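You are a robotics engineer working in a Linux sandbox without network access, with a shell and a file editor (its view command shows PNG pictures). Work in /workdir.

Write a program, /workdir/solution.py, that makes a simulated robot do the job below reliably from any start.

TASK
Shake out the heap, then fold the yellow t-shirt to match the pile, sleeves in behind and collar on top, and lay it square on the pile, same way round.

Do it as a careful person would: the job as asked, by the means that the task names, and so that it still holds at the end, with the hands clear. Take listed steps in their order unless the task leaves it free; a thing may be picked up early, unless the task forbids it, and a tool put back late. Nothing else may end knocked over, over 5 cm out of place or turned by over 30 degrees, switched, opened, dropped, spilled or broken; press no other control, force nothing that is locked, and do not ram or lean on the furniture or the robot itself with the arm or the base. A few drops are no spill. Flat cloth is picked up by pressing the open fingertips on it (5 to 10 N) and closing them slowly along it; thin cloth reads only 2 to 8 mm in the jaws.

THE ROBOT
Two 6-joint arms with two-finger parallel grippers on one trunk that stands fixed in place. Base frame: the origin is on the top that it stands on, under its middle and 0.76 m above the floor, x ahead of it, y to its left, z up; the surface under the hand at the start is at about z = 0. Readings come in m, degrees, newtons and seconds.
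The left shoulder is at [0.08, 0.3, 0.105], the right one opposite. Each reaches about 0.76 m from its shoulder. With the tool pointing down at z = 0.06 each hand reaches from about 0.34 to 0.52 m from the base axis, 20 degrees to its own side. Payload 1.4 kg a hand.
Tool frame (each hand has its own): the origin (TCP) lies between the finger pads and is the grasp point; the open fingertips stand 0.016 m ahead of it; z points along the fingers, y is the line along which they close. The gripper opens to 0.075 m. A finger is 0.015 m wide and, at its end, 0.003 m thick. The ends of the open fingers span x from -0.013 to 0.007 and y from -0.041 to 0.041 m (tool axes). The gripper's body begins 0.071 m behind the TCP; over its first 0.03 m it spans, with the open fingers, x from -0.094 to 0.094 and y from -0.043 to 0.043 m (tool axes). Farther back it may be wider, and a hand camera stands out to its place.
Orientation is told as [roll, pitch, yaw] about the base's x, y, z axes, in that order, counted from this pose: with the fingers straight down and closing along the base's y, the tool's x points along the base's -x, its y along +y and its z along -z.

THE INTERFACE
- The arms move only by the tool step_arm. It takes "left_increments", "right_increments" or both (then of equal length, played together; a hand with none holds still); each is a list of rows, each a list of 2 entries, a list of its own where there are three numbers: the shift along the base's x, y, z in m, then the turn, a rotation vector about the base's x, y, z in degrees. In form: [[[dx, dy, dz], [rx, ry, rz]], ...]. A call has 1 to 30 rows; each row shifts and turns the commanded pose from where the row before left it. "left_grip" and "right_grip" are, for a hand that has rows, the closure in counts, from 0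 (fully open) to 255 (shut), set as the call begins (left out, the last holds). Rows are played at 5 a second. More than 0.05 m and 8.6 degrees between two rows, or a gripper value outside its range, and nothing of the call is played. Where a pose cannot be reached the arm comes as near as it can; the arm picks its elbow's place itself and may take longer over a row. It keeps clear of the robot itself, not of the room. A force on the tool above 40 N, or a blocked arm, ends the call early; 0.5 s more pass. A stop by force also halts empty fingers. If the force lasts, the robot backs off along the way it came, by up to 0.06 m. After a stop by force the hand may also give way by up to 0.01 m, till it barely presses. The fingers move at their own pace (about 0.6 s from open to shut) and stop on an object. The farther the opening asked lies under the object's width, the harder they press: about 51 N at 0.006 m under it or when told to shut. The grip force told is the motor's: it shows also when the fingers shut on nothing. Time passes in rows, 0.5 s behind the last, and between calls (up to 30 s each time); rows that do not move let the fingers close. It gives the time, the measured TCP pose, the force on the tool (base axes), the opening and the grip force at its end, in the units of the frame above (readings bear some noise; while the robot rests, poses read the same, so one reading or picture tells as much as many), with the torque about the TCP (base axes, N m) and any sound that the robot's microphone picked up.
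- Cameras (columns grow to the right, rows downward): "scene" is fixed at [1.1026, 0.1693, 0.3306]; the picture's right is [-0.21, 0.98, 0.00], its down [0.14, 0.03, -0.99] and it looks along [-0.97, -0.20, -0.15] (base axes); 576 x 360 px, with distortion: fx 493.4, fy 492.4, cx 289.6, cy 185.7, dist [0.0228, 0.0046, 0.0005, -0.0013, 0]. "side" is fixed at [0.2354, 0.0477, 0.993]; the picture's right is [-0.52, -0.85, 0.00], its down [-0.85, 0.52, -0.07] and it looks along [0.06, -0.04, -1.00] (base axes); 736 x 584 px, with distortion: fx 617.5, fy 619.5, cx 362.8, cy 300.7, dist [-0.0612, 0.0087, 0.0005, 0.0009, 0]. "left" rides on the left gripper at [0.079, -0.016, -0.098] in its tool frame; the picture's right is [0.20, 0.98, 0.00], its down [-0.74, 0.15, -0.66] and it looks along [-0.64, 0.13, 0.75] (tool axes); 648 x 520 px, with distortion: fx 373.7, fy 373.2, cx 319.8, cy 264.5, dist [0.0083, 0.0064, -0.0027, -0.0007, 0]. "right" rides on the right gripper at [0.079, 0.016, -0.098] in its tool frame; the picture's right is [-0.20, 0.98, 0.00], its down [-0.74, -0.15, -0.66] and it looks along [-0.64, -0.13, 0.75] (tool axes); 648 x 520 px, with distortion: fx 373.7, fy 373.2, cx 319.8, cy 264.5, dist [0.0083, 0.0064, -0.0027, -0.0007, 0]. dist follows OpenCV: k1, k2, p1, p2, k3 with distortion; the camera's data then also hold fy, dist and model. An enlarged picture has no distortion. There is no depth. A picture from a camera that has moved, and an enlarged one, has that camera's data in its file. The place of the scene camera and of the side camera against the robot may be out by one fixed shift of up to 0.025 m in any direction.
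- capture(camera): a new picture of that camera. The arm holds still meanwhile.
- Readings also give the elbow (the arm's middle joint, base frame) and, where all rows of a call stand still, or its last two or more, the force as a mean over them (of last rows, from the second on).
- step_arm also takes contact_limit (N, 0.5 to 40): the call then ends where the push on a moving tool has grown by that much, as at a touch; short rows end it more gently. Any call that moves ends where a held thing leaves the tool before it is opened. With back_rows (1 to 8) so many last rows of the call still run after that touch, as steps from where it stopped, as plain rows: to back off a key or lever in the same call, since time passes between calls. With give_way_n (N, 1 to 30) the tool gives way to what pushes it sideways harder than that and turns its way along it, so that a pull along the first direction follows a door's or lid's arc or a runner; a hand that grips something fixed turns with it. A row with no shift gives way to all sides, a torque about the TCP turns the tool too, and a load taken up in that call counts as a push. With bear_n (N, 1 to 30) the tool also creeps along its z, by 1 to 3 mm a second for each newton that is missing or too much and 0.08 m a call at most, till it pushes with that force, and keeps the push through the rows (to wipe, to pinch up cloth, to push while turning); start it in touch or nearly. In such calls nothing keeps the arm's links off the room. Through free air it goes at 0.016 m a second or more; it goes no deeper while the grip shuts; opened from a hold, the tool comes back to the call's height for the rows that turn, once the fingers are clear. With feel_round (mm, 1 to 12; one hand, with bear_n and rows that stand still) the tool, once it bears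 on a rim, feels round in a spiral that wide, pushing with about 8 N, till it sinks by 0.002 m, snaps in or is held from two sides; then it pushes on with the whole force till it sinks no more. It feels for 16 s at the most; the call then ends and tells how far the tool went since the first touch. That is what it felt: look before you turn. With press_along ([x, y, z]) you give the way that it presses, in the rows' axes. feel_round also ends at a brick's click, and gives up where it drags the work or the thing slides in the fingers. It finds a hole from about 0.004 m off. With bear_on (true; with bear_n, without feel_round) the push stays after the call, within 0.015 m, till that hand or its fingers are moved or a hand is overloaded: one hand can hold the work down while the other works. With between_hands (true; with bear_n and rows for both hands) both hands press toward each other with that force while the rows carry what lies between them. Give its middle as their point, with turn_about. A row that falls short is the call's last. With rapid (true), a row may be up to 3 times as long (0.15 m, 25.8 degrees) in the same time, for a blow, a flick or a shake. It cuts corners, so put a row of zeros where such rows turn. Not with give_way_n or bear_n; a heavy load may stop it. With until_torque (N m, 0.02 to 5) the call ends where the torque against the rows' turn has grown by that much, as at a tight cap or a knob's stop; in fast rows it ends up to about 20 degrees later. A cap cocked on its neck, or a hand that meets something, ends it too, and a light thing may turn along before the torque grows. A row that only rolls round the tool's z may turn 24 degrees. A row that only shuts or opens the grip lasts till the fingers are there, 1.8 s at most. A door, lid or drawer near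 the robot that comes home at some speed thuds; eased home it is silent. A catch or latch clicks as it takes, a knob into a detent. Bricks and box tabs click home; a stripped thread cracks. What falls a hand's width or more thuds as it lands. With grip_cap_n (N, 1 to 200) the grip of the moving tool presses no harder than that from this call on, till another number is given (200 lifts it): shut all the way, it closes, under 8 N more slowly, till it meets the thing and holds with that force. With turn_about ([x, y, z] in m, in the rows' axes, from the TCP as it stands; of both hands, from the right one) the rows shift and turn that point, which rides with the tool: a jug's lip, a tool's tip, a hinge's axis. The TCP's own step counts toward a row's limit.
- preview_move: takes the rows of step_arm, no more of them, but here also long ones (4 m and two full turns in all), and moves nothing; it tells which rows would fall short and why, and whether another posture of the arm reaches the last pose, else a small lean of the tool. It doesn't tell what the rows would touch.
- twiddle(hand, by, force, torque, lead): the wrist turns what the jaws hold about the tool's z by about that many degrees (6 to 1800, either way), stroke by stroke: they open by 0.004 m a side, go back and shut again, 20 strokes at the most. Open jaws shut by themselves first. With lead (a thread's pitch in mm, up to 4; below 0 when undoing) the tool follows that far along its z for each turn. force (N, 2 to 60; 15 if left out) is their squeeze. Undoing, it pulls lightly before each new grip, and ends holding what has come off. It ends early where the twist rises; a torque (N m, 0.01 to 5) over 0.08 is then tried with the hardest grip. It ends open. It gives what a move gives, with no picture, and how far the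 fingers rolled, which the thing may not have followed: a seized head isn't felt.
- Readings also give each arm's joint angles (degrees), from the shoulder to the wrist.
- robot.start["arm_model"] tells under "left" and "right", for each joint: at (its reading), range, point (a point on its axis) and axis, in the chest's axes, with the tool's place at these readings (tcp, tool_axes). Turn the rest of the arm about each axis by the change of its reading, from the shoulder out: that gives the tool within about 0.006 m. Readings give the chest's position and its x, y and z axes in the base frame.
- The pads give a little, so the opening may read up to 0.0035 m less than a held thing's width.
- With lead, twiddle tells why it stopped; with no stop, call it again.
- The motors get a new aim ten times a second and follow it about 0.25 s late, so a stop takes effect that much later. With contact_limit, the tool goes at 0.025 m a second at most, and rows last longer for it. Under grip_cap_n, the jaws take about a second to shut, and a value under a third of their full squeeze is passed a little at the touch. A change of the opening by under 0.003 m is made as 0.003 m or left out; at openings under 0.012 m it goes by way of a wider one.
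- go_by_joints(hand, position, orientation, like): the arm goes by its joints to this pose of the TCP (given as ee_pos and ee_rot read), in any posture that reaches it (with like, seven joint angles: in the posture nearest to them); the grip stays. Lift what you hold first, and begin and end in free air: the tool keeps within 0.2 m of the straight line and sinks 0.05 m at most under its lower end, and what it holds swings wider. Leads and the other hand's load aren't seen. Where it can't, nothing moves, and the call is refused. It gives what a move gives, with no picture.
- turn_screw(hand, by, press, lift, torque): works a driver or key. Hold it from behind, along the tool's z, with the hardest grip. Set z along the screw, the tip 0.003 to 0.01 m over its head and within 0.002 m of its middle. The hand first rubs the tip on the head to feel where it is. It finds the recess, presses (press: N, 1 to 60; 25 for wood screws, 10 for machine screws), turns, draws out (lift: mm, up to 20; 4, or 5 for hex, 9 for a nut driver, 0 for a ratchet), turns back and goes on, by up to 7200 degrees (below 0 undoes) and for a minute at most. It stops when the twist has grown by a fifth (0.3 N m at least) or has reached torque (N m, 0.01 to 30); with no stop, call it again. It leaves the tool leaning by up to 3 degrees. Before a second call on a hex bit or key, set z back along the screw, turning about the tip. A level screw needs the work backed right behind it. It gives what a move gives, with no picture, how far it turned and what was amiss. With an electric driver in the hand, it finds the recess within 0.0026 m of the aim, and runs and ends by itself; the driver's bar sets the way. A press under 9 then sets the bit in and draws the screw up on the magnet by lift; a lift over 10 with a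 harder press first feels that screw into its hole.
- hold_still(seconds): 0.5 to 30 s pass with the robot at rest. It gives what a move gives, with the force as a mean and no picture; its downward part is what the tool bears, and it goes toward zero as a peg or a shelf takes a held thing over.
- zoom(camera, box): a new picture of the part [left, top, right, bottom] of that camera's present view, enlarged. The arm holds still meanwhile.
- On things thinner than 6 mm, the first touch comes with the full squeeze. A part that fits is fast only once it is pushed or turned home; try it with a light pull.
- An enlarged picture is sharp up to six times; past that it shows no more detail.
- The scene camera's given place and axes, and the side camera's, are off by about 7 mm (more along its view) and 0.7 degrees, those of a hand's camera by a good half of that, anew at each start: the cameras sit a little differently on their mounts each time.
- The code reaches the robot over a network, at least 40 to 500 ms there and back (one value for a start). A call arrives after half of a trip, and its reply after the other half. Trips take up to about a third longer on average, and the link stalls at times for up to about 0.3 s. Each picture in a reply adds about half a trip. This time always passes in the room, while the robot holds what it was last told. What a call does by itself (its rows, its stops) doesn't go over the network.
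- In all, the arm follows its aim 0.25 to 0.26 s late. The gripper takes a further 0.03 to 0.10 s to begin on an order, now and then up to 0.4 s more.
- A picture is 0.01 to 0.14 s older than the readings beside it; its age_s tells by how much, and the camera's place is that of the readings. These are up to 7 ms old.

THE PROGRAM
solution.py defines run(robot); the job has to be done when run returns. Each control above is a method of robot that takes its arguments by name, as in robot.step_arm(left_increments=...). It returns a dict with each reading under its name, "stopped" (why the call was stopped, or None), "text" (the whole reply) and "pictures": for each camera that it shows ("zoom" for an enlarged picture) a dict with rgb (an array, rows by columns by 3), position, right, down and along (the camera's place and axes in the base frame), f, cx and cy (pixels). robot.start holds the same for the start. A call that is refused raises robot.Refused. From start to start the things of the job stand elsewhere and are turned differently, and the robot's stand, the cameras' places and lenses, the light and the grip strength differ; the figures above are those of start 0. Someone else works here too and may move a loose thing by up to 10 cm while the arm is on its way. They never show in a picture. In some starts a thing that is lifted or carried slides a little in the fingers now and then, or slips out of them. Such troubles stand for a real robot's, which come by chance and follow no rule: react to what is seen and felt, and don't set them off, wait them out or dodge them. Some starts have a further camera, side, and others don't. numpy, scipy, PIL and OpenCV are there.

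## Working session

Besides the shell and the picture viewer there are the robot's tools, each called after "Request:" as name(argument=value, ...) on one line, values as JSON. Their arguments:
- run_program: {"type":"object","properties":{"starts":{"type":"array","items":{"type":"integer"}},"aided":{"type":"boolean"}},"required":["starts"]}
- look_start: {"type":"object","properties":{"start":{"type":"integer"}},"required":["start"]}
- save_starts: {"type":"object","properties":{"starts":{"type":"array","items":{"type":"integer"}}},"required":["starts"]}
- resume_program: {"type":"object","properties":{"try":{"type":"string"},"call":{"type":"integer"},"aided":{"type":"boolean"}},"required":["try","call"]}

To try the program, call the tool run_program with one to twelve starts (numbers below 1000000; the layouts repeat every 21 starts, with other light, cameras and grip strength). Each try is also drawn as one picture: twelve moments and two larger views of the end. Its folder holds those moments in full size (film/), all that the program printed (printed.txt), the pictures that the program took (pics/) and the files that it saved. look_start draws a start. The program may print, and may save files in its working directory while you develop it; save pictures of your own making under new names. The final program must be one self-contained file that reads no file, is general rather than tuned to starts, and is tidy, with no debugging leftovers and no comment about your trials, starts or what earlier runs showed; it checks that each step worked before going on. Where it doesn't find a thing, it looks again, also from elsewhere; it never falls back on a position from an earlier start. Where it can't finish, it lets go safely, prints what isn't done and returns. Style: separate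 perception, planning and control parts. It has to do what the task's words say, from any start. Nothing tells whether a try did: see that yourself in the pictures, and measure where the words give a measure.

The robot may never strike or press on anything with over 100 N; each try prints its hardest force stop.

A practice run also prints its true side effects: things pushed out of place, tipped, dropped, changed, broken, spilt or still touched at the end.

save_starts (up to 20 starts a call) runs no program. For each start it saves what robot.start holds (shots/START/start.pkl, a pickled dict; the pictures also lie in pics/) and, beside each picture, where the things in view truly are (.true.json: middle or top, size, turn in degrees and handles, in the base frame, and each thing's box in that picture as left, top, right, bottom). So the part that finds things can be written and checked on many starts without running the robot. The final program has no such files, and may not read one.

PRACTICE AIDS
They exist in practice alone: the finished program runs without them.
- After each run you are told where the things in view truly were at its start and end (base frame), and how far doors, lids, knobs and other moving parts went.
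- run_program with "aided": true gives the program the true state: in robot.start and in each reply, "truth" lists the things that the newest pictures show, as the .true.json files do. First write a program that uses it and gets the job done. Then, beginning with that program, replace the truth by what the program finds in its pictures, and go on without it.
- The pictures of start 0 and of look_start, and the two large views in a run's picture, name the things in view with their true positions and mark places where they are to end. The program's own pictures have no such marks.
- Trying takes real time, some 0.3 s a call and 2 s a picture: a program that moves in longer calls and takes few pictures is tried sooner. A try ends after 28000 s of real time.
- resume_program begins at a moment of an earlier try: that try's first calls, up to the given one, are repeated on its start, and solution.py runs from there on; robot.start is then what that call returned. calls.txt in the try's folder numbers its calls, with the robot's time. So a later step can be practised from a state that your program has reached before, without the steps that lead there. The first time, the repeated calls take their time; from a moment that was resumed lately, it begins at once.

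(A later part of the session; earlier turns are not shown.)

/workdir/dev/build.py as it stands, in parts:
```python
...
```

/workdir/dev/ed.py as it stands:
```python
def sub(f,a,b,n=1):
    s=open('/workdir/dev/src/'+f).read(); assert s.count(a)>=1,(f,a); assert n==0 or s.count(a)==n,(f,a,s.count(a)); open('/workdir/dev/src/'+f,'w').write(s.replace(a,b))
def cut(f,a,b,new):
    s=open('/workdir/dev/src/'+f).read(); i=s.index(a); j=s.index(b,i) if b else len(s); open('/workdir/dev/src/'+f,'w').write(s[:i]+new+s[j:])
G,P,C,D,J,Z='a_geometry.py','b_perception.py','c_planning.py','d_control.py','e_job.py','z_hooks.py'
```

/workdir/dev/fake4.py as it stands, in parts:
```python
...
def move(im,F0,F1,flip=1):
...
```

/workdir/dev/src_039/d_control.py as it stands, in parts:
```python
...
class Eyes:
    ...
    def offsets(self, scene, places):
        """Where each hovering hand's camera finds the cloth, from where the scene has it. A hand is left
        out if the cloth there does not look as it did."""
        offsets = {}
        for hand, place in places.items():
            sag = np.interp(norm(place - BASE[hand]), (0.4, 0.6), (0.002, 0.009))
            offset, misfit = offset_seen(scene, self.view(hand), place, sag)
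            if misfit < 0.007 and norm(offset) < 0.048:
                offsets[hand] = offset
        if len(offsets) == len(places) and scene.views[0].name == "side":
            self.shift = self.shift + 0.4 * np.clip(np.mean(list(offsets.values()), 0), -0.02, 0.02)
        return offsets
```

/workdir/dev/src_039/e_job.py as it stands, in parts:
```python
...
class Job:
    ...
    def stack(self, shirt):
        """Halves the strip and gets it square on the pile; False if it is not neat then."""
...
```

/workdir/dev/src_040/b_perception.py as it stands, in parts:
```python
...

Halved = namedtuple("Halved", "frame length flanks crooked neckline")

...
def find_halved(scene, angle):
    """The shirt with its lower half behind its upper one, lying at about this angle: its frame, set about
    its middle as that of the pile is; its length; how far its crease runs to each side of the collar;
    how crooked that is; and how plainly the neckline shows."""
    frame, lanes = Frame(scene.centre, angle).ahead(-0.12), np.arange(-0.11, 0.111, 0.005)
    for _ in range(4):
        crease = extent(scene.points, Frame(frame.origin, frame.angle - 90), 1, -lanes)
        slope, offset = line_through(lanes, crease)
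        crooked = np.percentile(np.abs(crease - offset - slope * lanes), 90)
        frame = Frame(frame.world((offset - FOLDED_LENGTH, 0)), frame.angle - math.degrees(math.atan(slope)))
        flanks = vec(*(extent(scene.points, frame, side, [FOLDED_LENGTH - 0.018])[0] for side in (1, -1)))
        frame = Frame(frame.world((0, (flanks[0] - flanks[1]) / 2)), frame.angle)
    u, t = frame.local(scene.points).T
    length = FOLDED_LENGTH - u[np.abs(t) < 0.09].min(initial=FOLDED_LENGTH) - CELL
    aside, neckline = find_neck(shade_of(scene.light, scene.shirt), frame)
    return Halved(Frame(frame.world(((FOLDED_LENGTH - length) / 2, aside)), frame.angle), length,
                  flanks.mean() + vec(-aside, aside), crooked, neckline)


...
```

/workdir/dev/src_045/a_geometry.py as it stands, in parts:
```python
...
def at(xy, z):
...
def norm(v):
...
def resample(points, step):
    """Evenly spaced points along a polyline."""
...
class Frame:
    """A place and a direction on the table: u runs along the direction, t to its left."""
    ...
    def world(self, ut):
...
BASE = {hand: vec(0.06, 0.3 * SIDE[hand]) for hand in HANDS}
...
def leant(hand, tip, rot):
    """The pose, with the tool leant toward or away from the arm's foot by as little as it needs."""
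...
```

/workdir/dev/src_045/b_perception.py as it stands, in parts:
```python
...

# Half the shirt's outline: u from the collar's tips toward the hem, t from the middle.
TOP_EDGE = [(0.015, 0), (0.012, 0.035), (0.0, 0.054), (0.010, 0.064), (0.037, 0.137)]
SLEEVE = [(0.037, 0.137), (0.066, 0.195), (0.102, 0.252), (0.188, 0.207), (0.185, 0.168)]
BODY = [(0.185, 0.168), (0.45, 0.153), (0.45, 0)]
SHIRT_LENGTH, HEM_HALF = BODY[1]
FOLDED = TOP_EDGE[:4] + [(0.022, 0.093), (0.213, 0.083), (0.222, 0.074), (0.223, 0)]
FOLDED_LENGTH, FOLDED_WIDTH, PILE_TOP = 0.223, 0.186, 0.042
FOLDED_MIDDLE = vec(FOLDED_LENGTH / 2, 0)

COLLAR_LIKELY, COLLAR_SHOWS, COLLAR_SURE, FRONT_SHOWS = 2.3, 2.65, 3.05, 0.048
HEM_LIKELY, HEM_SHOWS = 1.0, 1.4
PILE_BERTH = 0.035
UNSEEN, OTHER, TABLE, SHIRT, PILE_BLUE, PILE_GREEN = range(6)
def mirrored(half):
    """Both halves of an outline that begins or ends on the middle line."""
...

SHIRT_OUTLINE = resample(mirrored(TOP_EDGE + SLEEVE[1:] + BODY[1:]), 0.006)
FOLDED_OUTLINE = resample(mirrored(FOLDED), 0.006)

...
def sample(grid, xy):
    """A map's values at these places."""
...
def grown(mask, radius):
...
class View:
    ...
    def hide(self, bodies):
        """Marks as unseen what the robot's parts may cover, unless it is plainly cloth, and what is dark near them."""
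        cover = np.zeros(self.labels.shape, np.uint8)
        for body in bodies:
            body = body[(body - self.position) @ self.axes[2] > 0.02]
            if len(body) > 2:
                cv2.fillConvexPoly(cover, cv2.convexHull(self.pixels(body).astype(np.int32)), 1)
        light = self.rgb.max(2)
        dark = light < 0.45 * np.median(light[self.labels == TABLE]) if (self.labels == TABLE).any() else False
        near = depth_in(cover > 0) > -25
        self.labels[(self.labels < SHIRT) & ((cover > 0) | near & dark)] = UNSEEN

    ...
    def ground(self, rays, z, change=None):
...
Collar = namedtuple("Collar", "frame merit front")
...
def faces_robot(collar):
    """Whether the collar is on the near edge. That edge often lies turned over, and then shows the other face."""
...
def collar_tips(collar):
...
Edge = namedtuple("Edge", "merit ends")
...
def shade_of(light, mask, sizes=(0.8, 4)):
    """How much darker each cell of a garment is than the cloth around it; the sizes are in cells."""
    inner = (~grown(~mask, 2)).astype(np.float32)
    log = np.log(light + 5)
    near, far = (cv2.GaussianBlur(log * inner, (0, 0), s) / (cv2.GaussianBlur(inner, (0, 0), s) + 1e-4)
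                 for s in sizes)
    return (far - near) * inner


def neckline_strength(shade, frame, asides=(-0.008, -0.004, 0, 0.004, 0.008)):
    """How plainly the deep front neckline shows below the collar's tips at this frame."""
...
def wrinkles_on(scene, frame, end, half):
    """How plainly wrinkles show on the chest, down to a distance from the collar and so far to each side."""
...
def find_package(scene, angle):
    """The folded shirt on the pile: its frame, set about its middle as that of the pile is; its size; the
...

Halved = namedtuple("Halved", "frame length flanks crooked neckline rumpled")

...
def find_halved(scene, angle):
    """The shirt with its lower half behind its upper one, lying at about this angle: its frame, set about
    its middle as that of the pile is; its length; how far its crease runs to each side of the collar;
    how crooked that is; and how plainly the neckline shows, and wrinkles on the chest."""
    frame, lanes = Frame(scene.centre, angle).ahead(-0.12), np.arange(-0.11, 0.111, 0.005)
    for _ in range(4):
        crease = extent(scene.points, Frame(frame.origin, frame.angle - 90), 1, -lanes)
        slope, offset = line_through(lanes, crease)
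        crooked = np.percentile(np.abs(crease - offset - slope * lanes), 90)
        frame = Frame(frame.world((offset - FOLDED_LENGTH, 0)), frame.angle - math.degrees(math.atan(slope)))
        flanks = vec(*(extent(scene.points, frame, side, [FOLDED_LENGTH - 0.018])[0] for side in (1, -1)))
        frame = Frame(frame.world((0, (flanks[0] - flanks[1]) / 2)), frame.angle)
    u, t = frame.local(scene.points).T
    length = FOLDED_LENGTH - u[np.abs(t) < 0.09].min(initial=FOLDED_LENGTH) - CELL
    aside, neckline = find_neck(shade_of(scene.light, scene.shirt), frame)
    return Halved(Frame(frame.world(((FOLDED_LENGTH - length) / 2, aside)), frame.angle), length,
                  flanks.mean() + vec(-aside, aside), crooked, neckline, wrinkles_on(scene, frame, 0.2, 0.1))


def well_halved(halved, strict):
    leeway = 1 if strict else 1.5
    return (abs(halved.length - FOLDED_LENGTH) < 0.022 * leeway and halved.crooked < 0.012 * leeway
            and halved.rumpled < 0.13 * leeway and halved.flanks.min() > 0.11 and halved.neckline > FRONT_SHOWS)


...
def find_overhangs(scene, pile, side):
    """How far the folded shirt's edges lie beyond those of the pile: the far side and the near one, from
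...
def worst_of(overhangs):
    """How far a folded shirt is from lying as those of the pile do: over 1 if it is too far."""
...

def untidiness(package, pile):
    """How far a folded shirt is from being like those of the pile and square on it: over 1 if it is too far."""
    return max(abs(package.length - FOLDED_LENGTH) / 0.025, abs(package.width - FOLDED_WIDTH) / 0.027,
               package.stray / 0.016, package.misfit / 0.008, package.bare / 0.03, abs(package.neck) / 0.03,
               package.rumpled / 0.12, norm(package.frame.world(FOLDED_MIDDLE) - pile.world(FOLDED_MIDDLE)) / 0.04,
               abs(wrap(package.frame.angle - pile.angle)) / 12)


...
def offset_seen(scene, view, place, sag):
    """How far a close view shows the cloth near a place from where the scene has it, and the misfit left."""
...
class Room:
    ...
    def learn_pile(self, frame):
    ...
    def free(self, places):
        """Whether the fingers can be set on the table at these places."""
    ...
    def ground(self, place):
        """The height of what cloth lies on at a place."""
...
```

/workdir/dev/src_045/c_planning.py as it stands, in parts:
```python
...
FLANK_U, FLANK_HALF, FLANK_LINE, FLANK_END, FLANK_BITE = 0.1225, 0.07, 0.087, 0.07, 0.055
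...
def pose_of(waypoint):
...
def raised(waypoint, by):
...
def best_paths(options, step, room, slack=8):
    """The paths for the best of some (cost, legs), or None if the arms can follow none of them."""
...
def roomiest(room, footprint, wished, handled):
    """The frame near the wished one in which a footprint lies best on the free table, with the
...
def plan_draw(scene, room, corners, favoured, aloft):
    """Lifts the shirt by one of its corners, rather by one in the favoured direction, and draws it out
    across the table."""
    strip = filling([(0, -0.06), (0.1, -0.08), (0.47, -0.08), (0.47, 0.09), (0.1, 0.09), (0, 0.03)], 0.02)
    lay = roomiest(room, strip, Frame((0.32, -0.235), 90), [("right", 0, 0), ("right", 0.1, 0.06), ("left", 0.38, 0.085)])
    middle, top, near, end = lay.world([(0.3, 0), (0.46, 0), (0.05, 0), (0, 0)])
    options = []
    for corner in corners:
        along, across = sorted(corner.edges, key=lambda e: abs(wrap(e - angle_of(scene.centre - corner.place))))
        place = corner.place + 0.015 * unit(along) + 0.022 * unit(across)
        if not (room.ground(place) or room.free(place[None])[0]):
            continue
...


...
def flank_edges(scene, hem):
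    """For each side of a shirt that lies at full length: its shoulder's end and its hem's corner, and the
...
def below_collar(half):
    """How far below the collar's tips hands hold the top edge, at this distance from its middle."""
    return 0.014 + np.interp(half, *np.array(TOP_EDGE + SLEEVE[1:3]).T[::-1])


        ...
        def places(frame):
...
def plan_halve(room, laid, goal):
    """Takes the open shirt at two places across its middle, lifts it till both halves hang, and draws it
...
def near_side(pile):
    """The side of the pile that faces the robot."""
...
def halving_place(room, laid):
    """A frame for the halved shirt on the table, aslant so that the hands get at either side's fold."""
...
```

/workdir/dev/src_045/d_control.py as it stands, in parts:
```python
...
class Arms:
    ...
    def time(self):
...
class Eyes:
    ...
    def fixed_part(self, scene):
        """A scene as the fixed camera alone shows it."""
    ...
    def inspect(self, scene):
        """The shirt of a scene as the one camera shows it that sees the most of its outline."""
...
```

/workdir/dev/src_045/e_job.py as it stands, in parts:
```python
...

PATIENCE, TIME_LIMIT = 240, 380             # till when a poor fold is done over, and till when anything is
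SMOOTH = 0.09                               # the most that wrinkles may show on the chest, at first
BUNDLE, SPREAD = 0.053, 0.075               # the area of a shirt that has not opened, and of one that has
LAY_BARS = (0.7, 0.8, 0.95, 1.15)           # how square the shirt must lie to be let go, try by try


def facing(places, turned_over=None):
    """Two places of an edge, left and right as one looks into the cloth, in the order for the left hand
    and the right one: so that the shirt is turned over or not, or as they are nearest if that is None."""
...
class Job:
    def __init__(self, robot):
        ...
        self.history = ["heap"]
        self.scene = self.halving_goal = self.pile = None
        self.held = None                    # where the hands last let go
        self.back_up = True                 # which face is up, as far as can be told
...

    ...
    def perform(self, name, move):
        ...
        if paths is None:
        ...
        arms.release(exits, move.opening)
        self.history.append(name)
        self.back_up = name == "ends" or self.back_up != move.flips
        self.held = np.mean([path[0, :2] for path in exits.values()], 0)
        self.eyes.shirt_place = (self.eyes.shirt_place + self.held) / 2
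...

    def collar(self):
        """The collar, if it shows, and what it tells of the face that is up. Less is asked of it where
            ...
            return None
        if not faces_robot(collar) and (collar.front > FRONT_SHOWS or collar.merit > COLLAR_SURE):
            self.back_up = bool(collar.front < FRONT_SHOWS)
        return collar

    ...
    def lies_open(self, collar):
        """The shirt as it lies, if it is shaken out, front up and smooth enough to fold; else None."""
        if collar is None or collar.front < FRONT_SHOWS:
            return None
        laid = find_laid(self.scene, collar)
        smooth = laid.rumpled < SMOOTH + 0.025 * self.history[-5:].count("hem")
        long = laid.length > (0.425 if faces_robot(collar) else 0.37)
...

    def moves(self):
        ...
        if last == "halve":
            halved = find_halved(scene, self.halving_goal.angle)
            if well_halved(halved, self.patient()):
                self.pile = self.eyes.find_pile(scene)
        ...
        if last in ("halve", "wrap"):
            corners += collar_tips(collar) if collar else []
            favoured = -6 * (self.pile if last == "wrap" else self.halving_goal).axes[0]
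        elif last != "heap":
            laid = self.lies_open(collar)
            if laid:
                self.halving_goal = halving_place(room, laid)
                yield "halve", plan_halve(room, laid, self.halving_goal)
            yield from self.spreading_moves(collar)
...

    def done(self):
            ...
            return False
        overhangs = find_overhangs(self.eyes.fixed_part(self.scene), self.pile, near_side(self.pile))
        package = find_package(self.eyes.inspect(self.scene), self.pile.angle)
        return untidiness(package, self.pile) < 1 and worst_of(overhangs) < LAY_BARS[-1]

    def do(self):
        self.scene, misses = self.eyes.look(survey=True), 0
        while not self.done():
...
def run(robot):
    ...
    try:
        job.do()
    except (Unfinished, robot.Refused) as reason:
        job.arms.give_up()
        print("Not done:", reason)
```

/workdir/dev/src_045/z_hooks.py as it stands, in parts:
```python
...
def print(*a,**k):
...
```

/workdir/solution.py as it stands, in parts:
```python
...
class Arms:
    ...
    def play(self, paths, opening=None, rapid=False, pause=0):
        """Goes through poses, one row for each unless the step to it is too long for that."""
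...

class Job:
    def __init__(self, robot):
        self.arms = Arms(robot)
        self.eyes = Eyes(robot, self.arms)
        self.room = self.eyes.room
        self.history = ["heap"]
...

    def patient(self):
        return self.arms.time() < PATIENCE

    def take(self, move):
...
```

```bash
cd /workdir/dev; cat > e46.py <<'EOF'
from ed import *
sub(P,'COLLAR_LIKELY, COLLAR_SHOWS, COLLAR_SURE, FRONT_SHOWS = 2.3, 2.65, 3.05, 0.048\n','COLLAR_LIKELY, COLLAR_SHOWS, COLLAR_SURE = 2.3, 2.65, 3.05\nFRONT_LIKELY, FRONT_SHOWS = 0.04, 0.048\n')
sub(P,'        self.labels[(self.labels < SHIRT) & ((cover > 0) | near & dark)] = UNSEEN','        self.labels[grown((self.labels < SHIRT) & ((cover > 0) | near & dark), 2)] = UNSEEN')
sub(P,'    inner = (~grown(~mask, 2)).astype(np.float32)','    inner = (~grown(~mask | (light == 0), 2)).astype(np.float32)')
sub(P,'"frame length flanks crooked neckline rumpled")','"frame length flanks crooked neckline")')
sub(P,'and how plainly the neckline shows, and wrinkles on the chest."""','and how plainly the neckline shows."""')
sub(P,'crooked, neckline, wrinkles_on(scene, frame, 0.2, 0.1))','crooked, neckline)')
sub(P,'and halved.rumpled < 0.13 * leeway and halved.flanks.min() > 0.11 and halved.neckline > FRONT_SHOWS)','and halved.flanks.min() > 0.11 and halved.neckline > FRONT_LIKELY)')
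sub(P,'def untidiness(package, pile):','def untidiness(package, pile, smooth):')
sub(P,'package.rumpled / 0.12, norm(package.frame.world(FOLDED_MIDDLE) - pile.world(FOLDED_MIDDLE)) / 0.04,','package.rumpled / smooth, norm(package.frame.world(FOLDED_MIDDLE) - pile.world(FOLDED_MIDDLE)) / 0.05,')
sub(C,'        if not (room.ground(place) or room.free(place[None])[0]):','        if sample(scene.depth, place[None])[0] < -0.004 or not (room.ground(place) or room.free(place[None])[0]):')
sub(J,'SMOOTH = 0.09                               # the most that wrinkles may show on the chest, at first','SMOOTH, SMOOTH_EASING = 0.1, 0.025          # the most that wrinkles may show, and how much more at each try')
sub(J,'        self.scene = self.halving_goal = self.pile = None\n','        self.scene = self.pile = None\n        self.folded = None                  # the frame of the folded shirt, as planned or as last seen\n')
sub(J,'''        if not faces_robot(collar) and (collar.front > FRONT_SHOWS or collar.merit > COLLAR_SURE):
            self.back_up = bool(collar.front < FRONT_SHOWS)
''','''        if not faces_robot(collar) and (self.front_up(collar) or collar.merit > COLLAR_SURE):
            self.back_up = not self.front_up(collar)
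''')
sub(J,'''    def collar(self):''','''    def front_up(self, collar):
        return collar.front > (FRONT_SHOWS if self.back_up else FRONT_LIKELY)

    def collar(self):''')
sub(J,'        if collar is None or collar.front < FRONT_SHOWS:','        if collar is None or not self.front_up(collar):')
sub(J,'SMOOTH + 0.025 * self.history[-5:].count("hem")','SMOOTH + SMOOTH_EASING * self.history[-5:].count("hem")')
sub(J,'find_halved(scene, self.halving_goal.angle)\n','find_halved(scene, self.folded.angle)\n')
sub(J,'''            corners += collar_tips(collar) if collar else []
            favoured = -6 * (self.pile if last == "wrap" else self.halving_goal).axes[0]
''','''            corners += collar_tips(collar or Collar(self.folded, -1, 0))
            favoured = -6 * self.folded.axes[0]
''')
sub(J,'''                self.halving_goal = halving_place(room, laid)
                yield "halve", plan_halve(room, laid, self.halving_goal)''','''                self.folded = halving_place(room, laid)
                yield "halve", plan_halve(room, laid, self.folded)''')
sub(J,'''        overhangs = find_overhangs(self.eyes.fixed_part(self.scene), self.pile, near_side(self.pile))
        package = find_package(self.eyes.inspect(self.scene), self.pile.angle)
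        return untidiness(package, self.pile) < 1 and worst_of(overhangs) < LAY_BARS[-1]
''','''        package = find_package(self.eyes.inspect(self.scene), self.pile.angle)
        self.folded = package.frame
        self.room.learn_pile(package.frame)
        return untidiness(package, self.pile, SMOOTH + SMOOTH_EASING * self.history.count("wrap")) < 1
''')
sub(J,'''        self.history.append(name)
''','''        self.history.append(name)
        print(f"{arms.time():.0f} s: {MOVE_NAMES[name]}")
''')
sub(J,'''LAY_BARS = (0.7, 0.8, 0.95, 1.15)           # how square the shirt must lie to be let go, try by try
''','''LAY_BARS = (0.7, 0.8, 0.95, 1.15)           # how square the shirt must lie to be let go, try by try
MOVE_NAMES = {"draw": "drawn out by a corner", "ends": "shaken by its ends", "sleeves": "shaken by the sleeves",
              "hem": "shaken by the hem", "flank": "shaken by a side", "halve": "folded in half",
              "wrap": "laid on the pile with the sleeves behind"}
''')
sub(J,'''        job.do()
''','''        job.do()
        print("Done: the t-shirt lies folded on the pile")
''')
sub(J,'PATIENCE, TIME_LIMIT = 240, 380 ','PATIENCE, TIME_LIMIT = 250, 540 ')
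EOF
python3 e46.py && python3 build.py exps/w4.py && (timeout 200 python3 fake4.py "0" > out/f0.txt 2>&1 & timeout 200 python3 fake4.py "14" noside > out/f14.txt 2>&1 & wait); tail -n 12 out/f0.txt out/f14.txt | cut -c1-220; cat fake4.py | head -70; nproc
```

```text
==> out/f0.txt <==
0 t=128 draw shake ([0.15, 0.08], -30) hem ([0.57, -0.09], 165) halve([0.446, -0.1], 143) (carry([-0.012, 0.014], 0)) (carry([-0.012, 0.014], 0)) carry([-0.012, 0.014], 0) []
       (0, 1, 'r row 27 [0.27 0.23 0.46] margin 31 jump 27 crowd 0')

==> out/f14.txt <==
14 t=141 draw shake ([0.17, 0.0], 0) hem ([0.6, 0.0], -180) halve([0.452, -0.077], 140) carry([-0.007, 0.01], 1) []
       (0, 1, 'r row 27 [0.32 0.2  0.47] margin 32 jump 28 crowd 0')
"""stand-in: kinematic arms (every row checked) and a drawn cloth.  fake3.py STARTS [noside] [K=V ...]"""
import sys,os,importlib.util,numpy as np,cv2
sys.path.insert(0,'/workdir/dev')
from common import *
from layouts import layout
A=np.array
def module():
    sp=importlib.util.spec_from_file_location('sol','/workdir/solution.py'); m=importlib.util.module_from_spec(sp); sp.loader.exec_module(m); return m
m=module(); RES=0.0015; ORG=A([-0.3,-0.9]); SH=(900,1200)
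def px(p): return np.round(((A(p)-ORG)/RES)[...,::-1]*16).astype(np.int32)
def fill(im,p,c): cv2.fillPoly(im,[px(p)],c,cv2.LINE_8,4)
def line(im,p,c,w=2): cv2.polylines(im,[px(p)],False,c,w,cv2.LINE_AA,4)
YEL=(185,140,35,255); DARK=(160,120,30,255); an=np.radians(np.linspace(-80,80,30))
FRONT=np.c_[0.06*np.cos(an),0.062*np.sin(an)]; SEAM=m.mirrored(m.TOP_EDGE[:3])+(0.012,0)
def move(im,F0,F1,flip=1):
    src=A([[0,0],[0.1,0],[0,0.1]]); M=cv2.getAffineTransform(np.float32(px(F0.world(src))/16),np.float32(px(F1.world(src*(flip,1)))/16))
    return cv2.warpAffine(im,M,SH[::-1],flags=cv2.INTER_NEAREST)
GRID=np.moveaxis(np.indices(SH),0,-1)*RES+ORG
class F:
    class Refused(Exception): pass
    def __init__(s,n,side=True):
        s.start=load(n); s.st=dict(s.start,text='',stopped=None); s.bad=[]; s.path=None; s.z=0.004; s.acts=[]
        if not side: s.start['pictures'].pop('side')
        tp,T=layout(n%21); tp=layout(0)[0]+0.02 if tp is None else tp; s.bg=np.zeros(SH+(4,),np.uint8); s.bg[:]=(150,125,95,255); fill(s.bg,tp,(160,162,168,255))
        b=T.get('folded blue t-shirt') or dict(centre=[0.75,0.02],yaw=169); s.pf=m.Frame(m.Frame(b['centre'][:2],b['yaw']-90).world((-0.1115,0)),b['yaw']-90)
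        s.pile=np.zeros_like(s.bg); fill(s.pile,s.pf.world(m.FOLDED_OUTLINE),(70,115,160,255)); line(s.pile,s.pf.world(FRONT),(58,98,138,255),5)
        p=load(n)['pictures']['side']; uv=project(p,np.dstack([GRID,np.full(SH,0.004)])).astype(np.float32)
        ye=(cv2.remap(m.classify(p["rgb"],np.zeros(2)),uv[...,0],uv[...,1],cv2.INTER_NEAREST)==m.SHIRT)&(m.norm(GRID-T['yellow t-shirt']['centre'][:2])<0.17)
        s.cloth=np.zeros_like(s.bg); s.cloth[m.closed(ye,3)]=YEL
    def pose(s,h,st=None):
        st=st or s.st; R=m.Rotation.from_euler('xyz',st[h+'_ee_rot'],degrees=True).as_matrix()@m.DOWN; return A(st[h+'_ee_pos'])+R@m.TIP,R
    def preview_move(s,**k): return {'text':'every row is in reach'}
    def step_arm(s,**k):
        f=3 if k.get('rapid') else 1; was=getattr(s,'bore',False); s.bore='bear_n' in k; st=dict(s.st); lens=set(); notes=[]; hands=[h for h in m.HANDS if h+'_increments' in k]
        if s.path and any(k.get(h+'_grip',255)<250 for h in hands): s.act(s.path); s.path=None
        for h in hands:
            rows=k[h+'_increments']; assert 1<=len(rows)<=30; lens.add(len(rows))
            p=A(st[h+'_ee_pos']); R=s.pose(h)[1]; q0=m.joints_for(h,p+R@m.TIP,R)[0]
            if 'bear_n' in k and h+'_grip' not in k: p=p-A([0,0,0.001])
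            for i,(d,w) in enumerate(rows):
                assert np.linalg.norm(d)<=0.05*f and np.linalg.norm(w)<=8.6*f,(d,w)
                p=p+d; R=m.Rotation.from_rotvec(w,degrees=True).as_matrix()@R; tip=p+R@m.TIP; q,mg=m.joints_for(h,tip,R)
                crowd=m.strain(h,tip,R)-max(4-mg,0)
                if mg<-1.5 or np.abs(q-q0).max()>24*min(f,1.7) or crowd>(4 if tip[2]<0.16 else 14): notes.append('%s row %d %s margin %.0f jump %.0f crowd %.0f'%(h[0],i,tip.round(2),mg,np.abs(q-q0).max(),crowd))
                q0=q
                if s.path is not None and h in s.path: s.path[h].append(tip)
            st[h+'_ee_pos']=p.round(4).tolist(); st[h+'_ee_rot']=m.Rotation.from_matrix(R@m.DOWN.T).as_euler('xyz',degrees=True).round(2).tolist()
            if h+'_grip' in k: st[h+'_grip_width']=round(max(0.004*was,0.075*(1-k[h+'_grip']/255)),4)
        if was and any(k.get(h+'_grip')==255 for h in hands): s.path={h:[s.pose(h,st)[0]] for h in hands}; s.y0=m.angle_of(s.pose(hands[0],st)[1][:2,1])
        assert len(lens)==1
        st['time_s']+=lens.pop()*0.2+0.8; st['text']=' '.join(notes[:1]+notes[1:][-1:]); s.st=st
        if notes: s.bad.append((len(s.acts),len(notes),notes[len(notes)//2]))
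        return st
    def act(s,path):
        P=np.mean([A(v) for v in path.values()],0); top=P[:,2].max(); a,b=P[0,:2],P[-1,:2]; back=m.angle_of(P[-6,:2]-b) if len(P)>6 else 0
        span=m.norm(path['left'][0]-path['right'][0]) if len(path)==2 else 0
        def package(G):
            s.G=G; s.cloth[:]=0; fill(s.cloth,G.world(m.FOLDED_OUTLINE),YEL); line(s.cloth,G.world(FRONT),DARK,5); line(s.cloth,G.world(SEAM),DARK)
        if top>0.42 and len(path)==1:
            s.acts.append('draw'); s.G=G=m.Frame(m.Frame(b,back).world((0.215,0.085)),back-90); s.cloth[:]=0
            fill(s.cloth,G.world(m.mirrored(m.TOP_EDGE+[(0.09,0.23),(0.16,0.2),(0.16,0)])),YEL); line(s.cloth,G.world(SEAM),DARK)
        elif span and getattr(s,'flat',0) and s.z<0.008 and not(top>0.42 and (b[0]>0.52 or b[0]<0.2)):
            d0,d1=[path['left'][i]-path['right'][i] for i in (0,-1)]; turn=m.wrap(m.angle_of(d1)-m.angle_of(d0)); G=m.Frame((0,0),s.G.angle+turn)
            s.G=G=m.Frame(b-G.world(s.G.local(a)-((0.012,0) if top<0.42 else 0)),G.angle); s.cloth[:]=0; s.z=0.009; O=m.SHIRT_OUTLINE.copy(); O[:,1]=O[:,1].clip(-0.21,0.21); O[:,0]=O[:,0].clip(0,0.226)
            fill(s.cloth,G.world(O),YEL); fill(s.cloth,G.world(m.mirrored([(0.012,0.153),(0.22,0.16)])),YEL); line(s.cloth,G.world(SEAM),DARK); line(s.cloth,G.world(FRONT),(140,105,25,255),5)
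            s.acts.append(('double' if top>0.42 else 'halve')+str((G.origin.round(3).tolist(),round(m.wrap(G.angle)))))
        elif top>0.42 and b[0]>0.4:
            s.acts.append('smooth'); s.cloth[:]=0; s.G=G=m.Frame(m.Frame(b,back).world((-0.045,0)),back); s.z=0.004
            O=m.SHIRT_OUTLINE.copy(); O[:,1]=O[:,1].clip(-0.19,0.19); fill(s.cloth,G.world(O),YEL); line(s.cloth,G.world(SEAM),DARK); line(s.cloth,G.world(FRONT),(140,105,25,255),5)
            s.acts.append(str((G.origin.round(2).tolist(),round(m.wrap(G.angle)))))
2
```

```bash
cd /workdir/dev; python3 build.py final; cd ..; awk 'length>120{print FILENAME":"FNR": "length": "$0}' dev/src/[a-e]_*.py; python3 - <<'EOF'
import re,ast
s=open('/workdir/solution.py').read(); t=ast.parse(s)
names=set()
for n in ast.walk(t):
    if isinstance(n,(ast.FunctionDef,ast.ClassDef)): names.add(n.name)
for n in t.body:
    if isinstance(n,ast.Assign):
        for x in ast.walk(n.targets[0]):
            if isinstance(x,ast.Name): names.add(x.id)
for n in sorted(names):
    c=len(re.findall(r'\b'+n+r'\b',s))
    if c<2: print('unused',n)
for a in set(re.findall(r'self\.(\w+)',s)):
    if len(re.findall(r'\.'+a+r'\b',s))<2 and a not in names: print('attr',a)
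EOF
wc -l solution.py; cat dev/build.py
```

```text
dev/src/b_perception.py:527: 123:     strengths = [max(neckline_strength(shade, Frame(frame.world((u, aside)), frame.angle), (0,)) for u in (-0.02, 0, 0.02))
dev/src/b_perception.py:580: 125:     sides = [overhang(scene.labels, pile.world(np.c_[STATIONS, sign * half]), sign * pile.axes[1]) for sign in (-side, side)]
dev/src/c_planning.py:24: 125: HALVING = ((-0.02, 0.24, 5), (-0.005, 0.205, 10), (0.07, 0.16, 15), (0.15, 0.08, 20), (0.195, 0.035, 25), (0.212, 0.014, 25))
dev/src/c_planning.py:221: 122:     lay = roomiest(room, strip, Frame((0.32, -0.235), 90), [("right", 0, 0), ("right", 0.1, 0.06), ("left", 0.38, 0.085)])
dev/src/c_planning.py:233: 129:             leg += [pointing(xy, highest(hand, xy, z), bearing(hand, xy), 84, heading) for xy, z in ((middle, 0.55), (top, 0.5))]
dev/src/c_planning.py:254: 121:     left, right = sorted((np.array([scene.border[norm(border - (border[:, 0].max() - 0.05, side * 0.16)).argmin()], end])
dev/src/c_planning.py:399: 121:     return best_paths([(0, legs) for rough, legs in options[:3] if rough < min(options[0][0] + 30, 60)], 0.035, room, 12)
dev/src/c_planning.py:492: 126:     handled = [(hand, FLANK_U + end * FLANK_HALF, side * FLANK_LINE) for hand in HANDS for side in (1, -1) for end in (1, -1)]
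dev/src/d_control.py:153: 123:             self.play({hand: [leant(hand, at(tip, min(tip[2], 2 * PILE_TOP)), rot)] for hand, (tip, rot) in poses.items()})
dev/src/d_control.py:266: 125:             offset, misfit = offset_seen(scene, view, place, np.interp(norm(place - BASE[hand]), (0.4, 0.6), (0.002, 0.009)))
dev/src/e_job.py:55: 123:             arms.play({hand: [pose_of(raised(grip, 0.03))] for hand, grip in missed.items()}, move.opening + 0.01, pause=2)
unused HEM_HALF
unused SHIRT_OUTLINE
1867 solution.py
"""build.py [variants.py] [exps/x.py]: dev build with hooks; build.py final: clean build"""
import sys,glob,numpy as np
from common import load
src=''.join(open(f).read() for f in sorted(glob.glob('/workdir/dev/src/[a-e]_*.py')))
if sys.argv[1:]!=['final']:
    V={}; extra=''
    for a in sys.argv[1:]:
        if a.startswith('exps/'): extra+=open(a).read(); continue
        g={}; exec(open(a).read(),g)
        for s,v in g['V'].items():
            st=load(s); V[str(st['left_ee_pos'])+str(st['right_ee_pos'])+str(np.round(st['pictures']['scene']['position'],4).tolist())]=v
        assert len(V)==len(g['V'])
    src+=open('/workdir/dev/src/z_hooks.py').read()+'VARIANTS=%r\n'%V+extra
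open('/workdir/solution.py','w').write(src)
```

```bash
cd /workdir/dev; cat > e47.py <<'EOF'
from ed import *
sub(P,'''    strengths = [max(neckline_strength(shade, Frame(frame.world((u, aside)), frame.angle), (0,)) for u in (-0.02, 0, 0.02))
                 for aside in asides]
''','''    strengths = [max(neckline_strength(shade, Frame(frame.world((u, aside)), frame.angle), (0,))
                     for u in (-0.02, 0, 0.02)) for aside in asides]
''')
sub(P,'''sign * pile.axes[1]) for sign in (-side, side)]''','''sign * pile.axes[1])
             for sign in (-side, side)]''')
sub(C,'''HALVING = ((-0.02, 0.24, 5), (-0.005, 0.205, 10), (0.07, 0.16, 15), (0.15, 0.08, 20), (0.195, 0.035, 25), (0.212, 0.014, 25))''','''HALVING = ((-0.02, 0.24, 5), (-0.005, 0.205, 10), (0.07, 0.16, 15), (0.15, 0.08, 20), (0.195, 0.035, 25),
           (0.212, 0.014, 25))''')
sub(C,'''    lay = roomiest(room, strip, Frame((0.32, -0.235), 90), [("right", 0, 0), ("right", 0.1, 0.06), ("left", 0.38, 0.085)])''','''    handled = [("right", 0, 0), ("right", 0.1, 0.06), ("left", 0.38, 0.085)]
    lay = roomiest(room, strip, Frame((0.32, -0.235), 90), handled)''')
sub(C,'''84, heading) for xy, z in ((middle, 0.55), (top, 0.5))]''','''84, heading)
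                    for xy, z in ((middle, 0.55), (top, 0.5))]''')
sub(C,'''    left, right = sorted((np.array([scene.border[norm(border - (border[:, 0].max() - 0.05, side * 0.16)).argmin()], end])
                          for side, end in zip((1, -1), hem.ends)), key=lambda places: -places[:, 1].mean())
''','''    shoulders = [scene.border[norm(border - (border[:, 0].max() - 0.05, side * 0.16)).argmin()] for side in (1, -1)]
    left, right = sorted(np.stack([shoulders, hem.ends], 1), key=lambda places: -places[:, 1].mean())
''')
sub(C,'''    return best_paths([(0, legs) for rough, legs in options[:3] if rough < min(options[0][0] + 30, 60)], 0.035, room, 12)''','''    promising = [(0, legs) for rough, legs in options[:3] if rough < min(options[0][0] + 30, 60)]
    return best_paths(promising, 0.035, room, 12)''')
sub(C,'''side * FLANK_LINE) for hand in HANDS for side in (1, -1) for end in (1, -1)]''','''side * FLANK_LINE)
               for hand in HANDS for side in (1, -1) for end in (1, -1)]''')
sub(D,'''            self.play({hand: [leant(hand, at(tip, min(tip[2], 2 * PILE_TOP)), rot)] for hand, (tip, rot) in poses.items()})''','''            self.play({hand: [leant(hand, at(tip, min(tip[2], 2 * PILE_TOP)), rot)]
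                       for hand, (tip, rot) in poses.items()})''')
sub(D,'''            offset, misfit = offset_seen(scene, view, place, np.interp(norm(place - BASE[hand]), (0.4, 0.6), (0.002, 0.009)))''','''            sag = np.interp(norm(place - BASE[hand]), (0.4, 0.6), (0.002, 0.009))
            offset, misfit = offset_seen(scene, view, place, sag)''')
sub(J,'''            arms.play({hand: [pose_of(raised(grip, 0.03))] for hand, grip in missed.items()}, move.opening + 0.01, pause=2)''','''            lifted = {hand: [pose_of(raised(grip, 0.03))] for hand, grip in missed.items()}
            arms.play(lifted, move.opening + 0.01, pause=2)''')
sub(P,'SHIRT_OUTLINE = resample(mirrored(TOP_EDGE + SLEEVE[1:] + BODY[1:]), 0.006)\n','')
sub(P,'''SLEEVE = [(0.037, 0.137), (0.066, 0.195), (0.102, 0.252), (0.188, 0.207), (0.185, 0.168)]
BODY = [(0.185, 0.168), (0.45, 0.153), (0.45, 0)]
SHIRT_LENGTH, HEM_HALF = BODY[1]
''','''SLEEVE_TOP = [(0.066, 0.195), (0.102, 0.252)]
SHIRT_LENGTH = 0.45
''')
sub(P,"# Half the shirt's outline: u from the collar's tips toward the hem, t from the middle.","# Half the shirt's outline, open and folded: u from the collar's tips toward the hem, t from the middle.")
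sub(C,'TOP_EDGE + SLEEVE[1:3]','TOP_EDGE + SLEEVE_TOP')
sub(J,'PATIENCE, TIME_LIMIT = 250, 540             # till when a poor fold is done over, and till when anything is','PATIENCE, TIME_LIMIT = 260, 580             # seconds: till when a poor fold is done over, and when to stop')
sub(J,'''    def patient(self):
''','''    def patient(self):
        """Whether there is still time to do a fold over."""
''')
sub(J,'''    def front_up(self, collar):
''','''    def front_up(self, collar):
        """Whether the front neckline shows. Less is asked of it where the front should be up."""
''')
sub(J,'''class Job:
''','''class Job:
    """Looks, makes the move that suits how the shirt lies, and looks again. In the plain case the shirt is
    drawn out of the heap, shaken by its ends and by its hem, folded in half, and wrapped onto the pile."""

''')
open('exps/shim.py','w').write('SHIRT_OUTLINE=resample(mirrored(TOP_EDGE+SLEEVE_TOP+[(0.188,0.207),(0.185,0.168),(0.45,0.153),(0.45,0)]),0.006)\n')
EOF
python3 e47.py && grep -n "BODY\b\|SLEEVE\b" src/[a-e]*.py; python3 build.py final; awk 'length>120{print FNR": "length}' ../solution.py
cp ../solution.py out/final_candidate.py; cat exps/shim.py >> ../solution.py
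(timeout 200 python3 fake4.py "13" > out/f0.txt 2>&1 & timeout 200 python3 fake4.py "16" noside > out/f14.txt 2>&1 & wait); tail -n 14 out/f0.txt out/f14.txt | cut -c1-220
python3 build.py final; cmp ../solution.py out/final_candidate.py && echo same
python3 - <<'EOF'
import importlib.util,numpy as np,types
def load(p):
    sp=importlib.util.spec_from_file_location('s',p); m=importlib.util.module_from_spec(sp); sp.loader.exec_module(m); return m
m=load('/workdir/solution.py')
old=types.ModuleType('o'); exec(''.join(open('/workdir/dev/src_045/'+f).read() for f in ('a_geometry.py','b_perception.py','c_planning.py')),old.__dict__)
sc=types.SimpleNamespace(border=m.Frame((0.55,0.02),170).world(old.SHIRT_OUTLINE))
hem=m.Edge(1,m.Frame((0.55,0.02),170).world([(0.45,-0.15),(0.45,0.15)]))
print(m.flank_edges(sc,hem)); print(old.flank_edges(sc,hem)); print(m.below_collar(0.2),old.below_collar(0.2))
EOF
```

```text
==> out/f0.txt <==
23 s: drawn out by a corner
53 s: shaken by its ends
77 s: shaken by the hem
97 s: folded in half
134 s: laid on the pile with the sleeves behind
Done: the t-shirt lies folded on the pile
Traceback (most recent call last):
  File "/workdir/dev/fake4.py", line 107, in <module>
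    m.run(f); log=open('log.txt').read()
                  ~~~~^^^^^^^^^^^
FileNotFoundError: [Errno 2] No such file or directory: 'log.txt'

==> out/f14.txt <==
22 s: drawn out by a corner
46 s: shaken by its ends
70 s: shaken by the hem
90 s: folded in half
125 s: laid on the pile with the sleeves behind
Done: the t-shirt lies folded on the pile
Traceback (most recent call last):
  File "/workdir/dev/fake4.py", line 107, in <module>
    m.run(f); log=open('log.txt').read()
                  ~~~~^^^^^^^^^^^
FileNotFoundError: [Errno 2] No such file or directory: 'log.txt'
same
[(array([[ 0.47491875, -0.12851952],
       [ 0.08078928, -0.04957948]]), -25), (array([[0.53024338, 0.185242  ],
       [0.13288374, 0.24586284]]), 25)]
[(array([[ 0.47491875, -0.12851952],
       [ 0.08078928, -0.04957948]]), -25), (array([[0.53024338, 0.185242  ],
       [0.13288374, 0.24586284]]), 25)]
0.08315789473684211 0.08315789473684211
```

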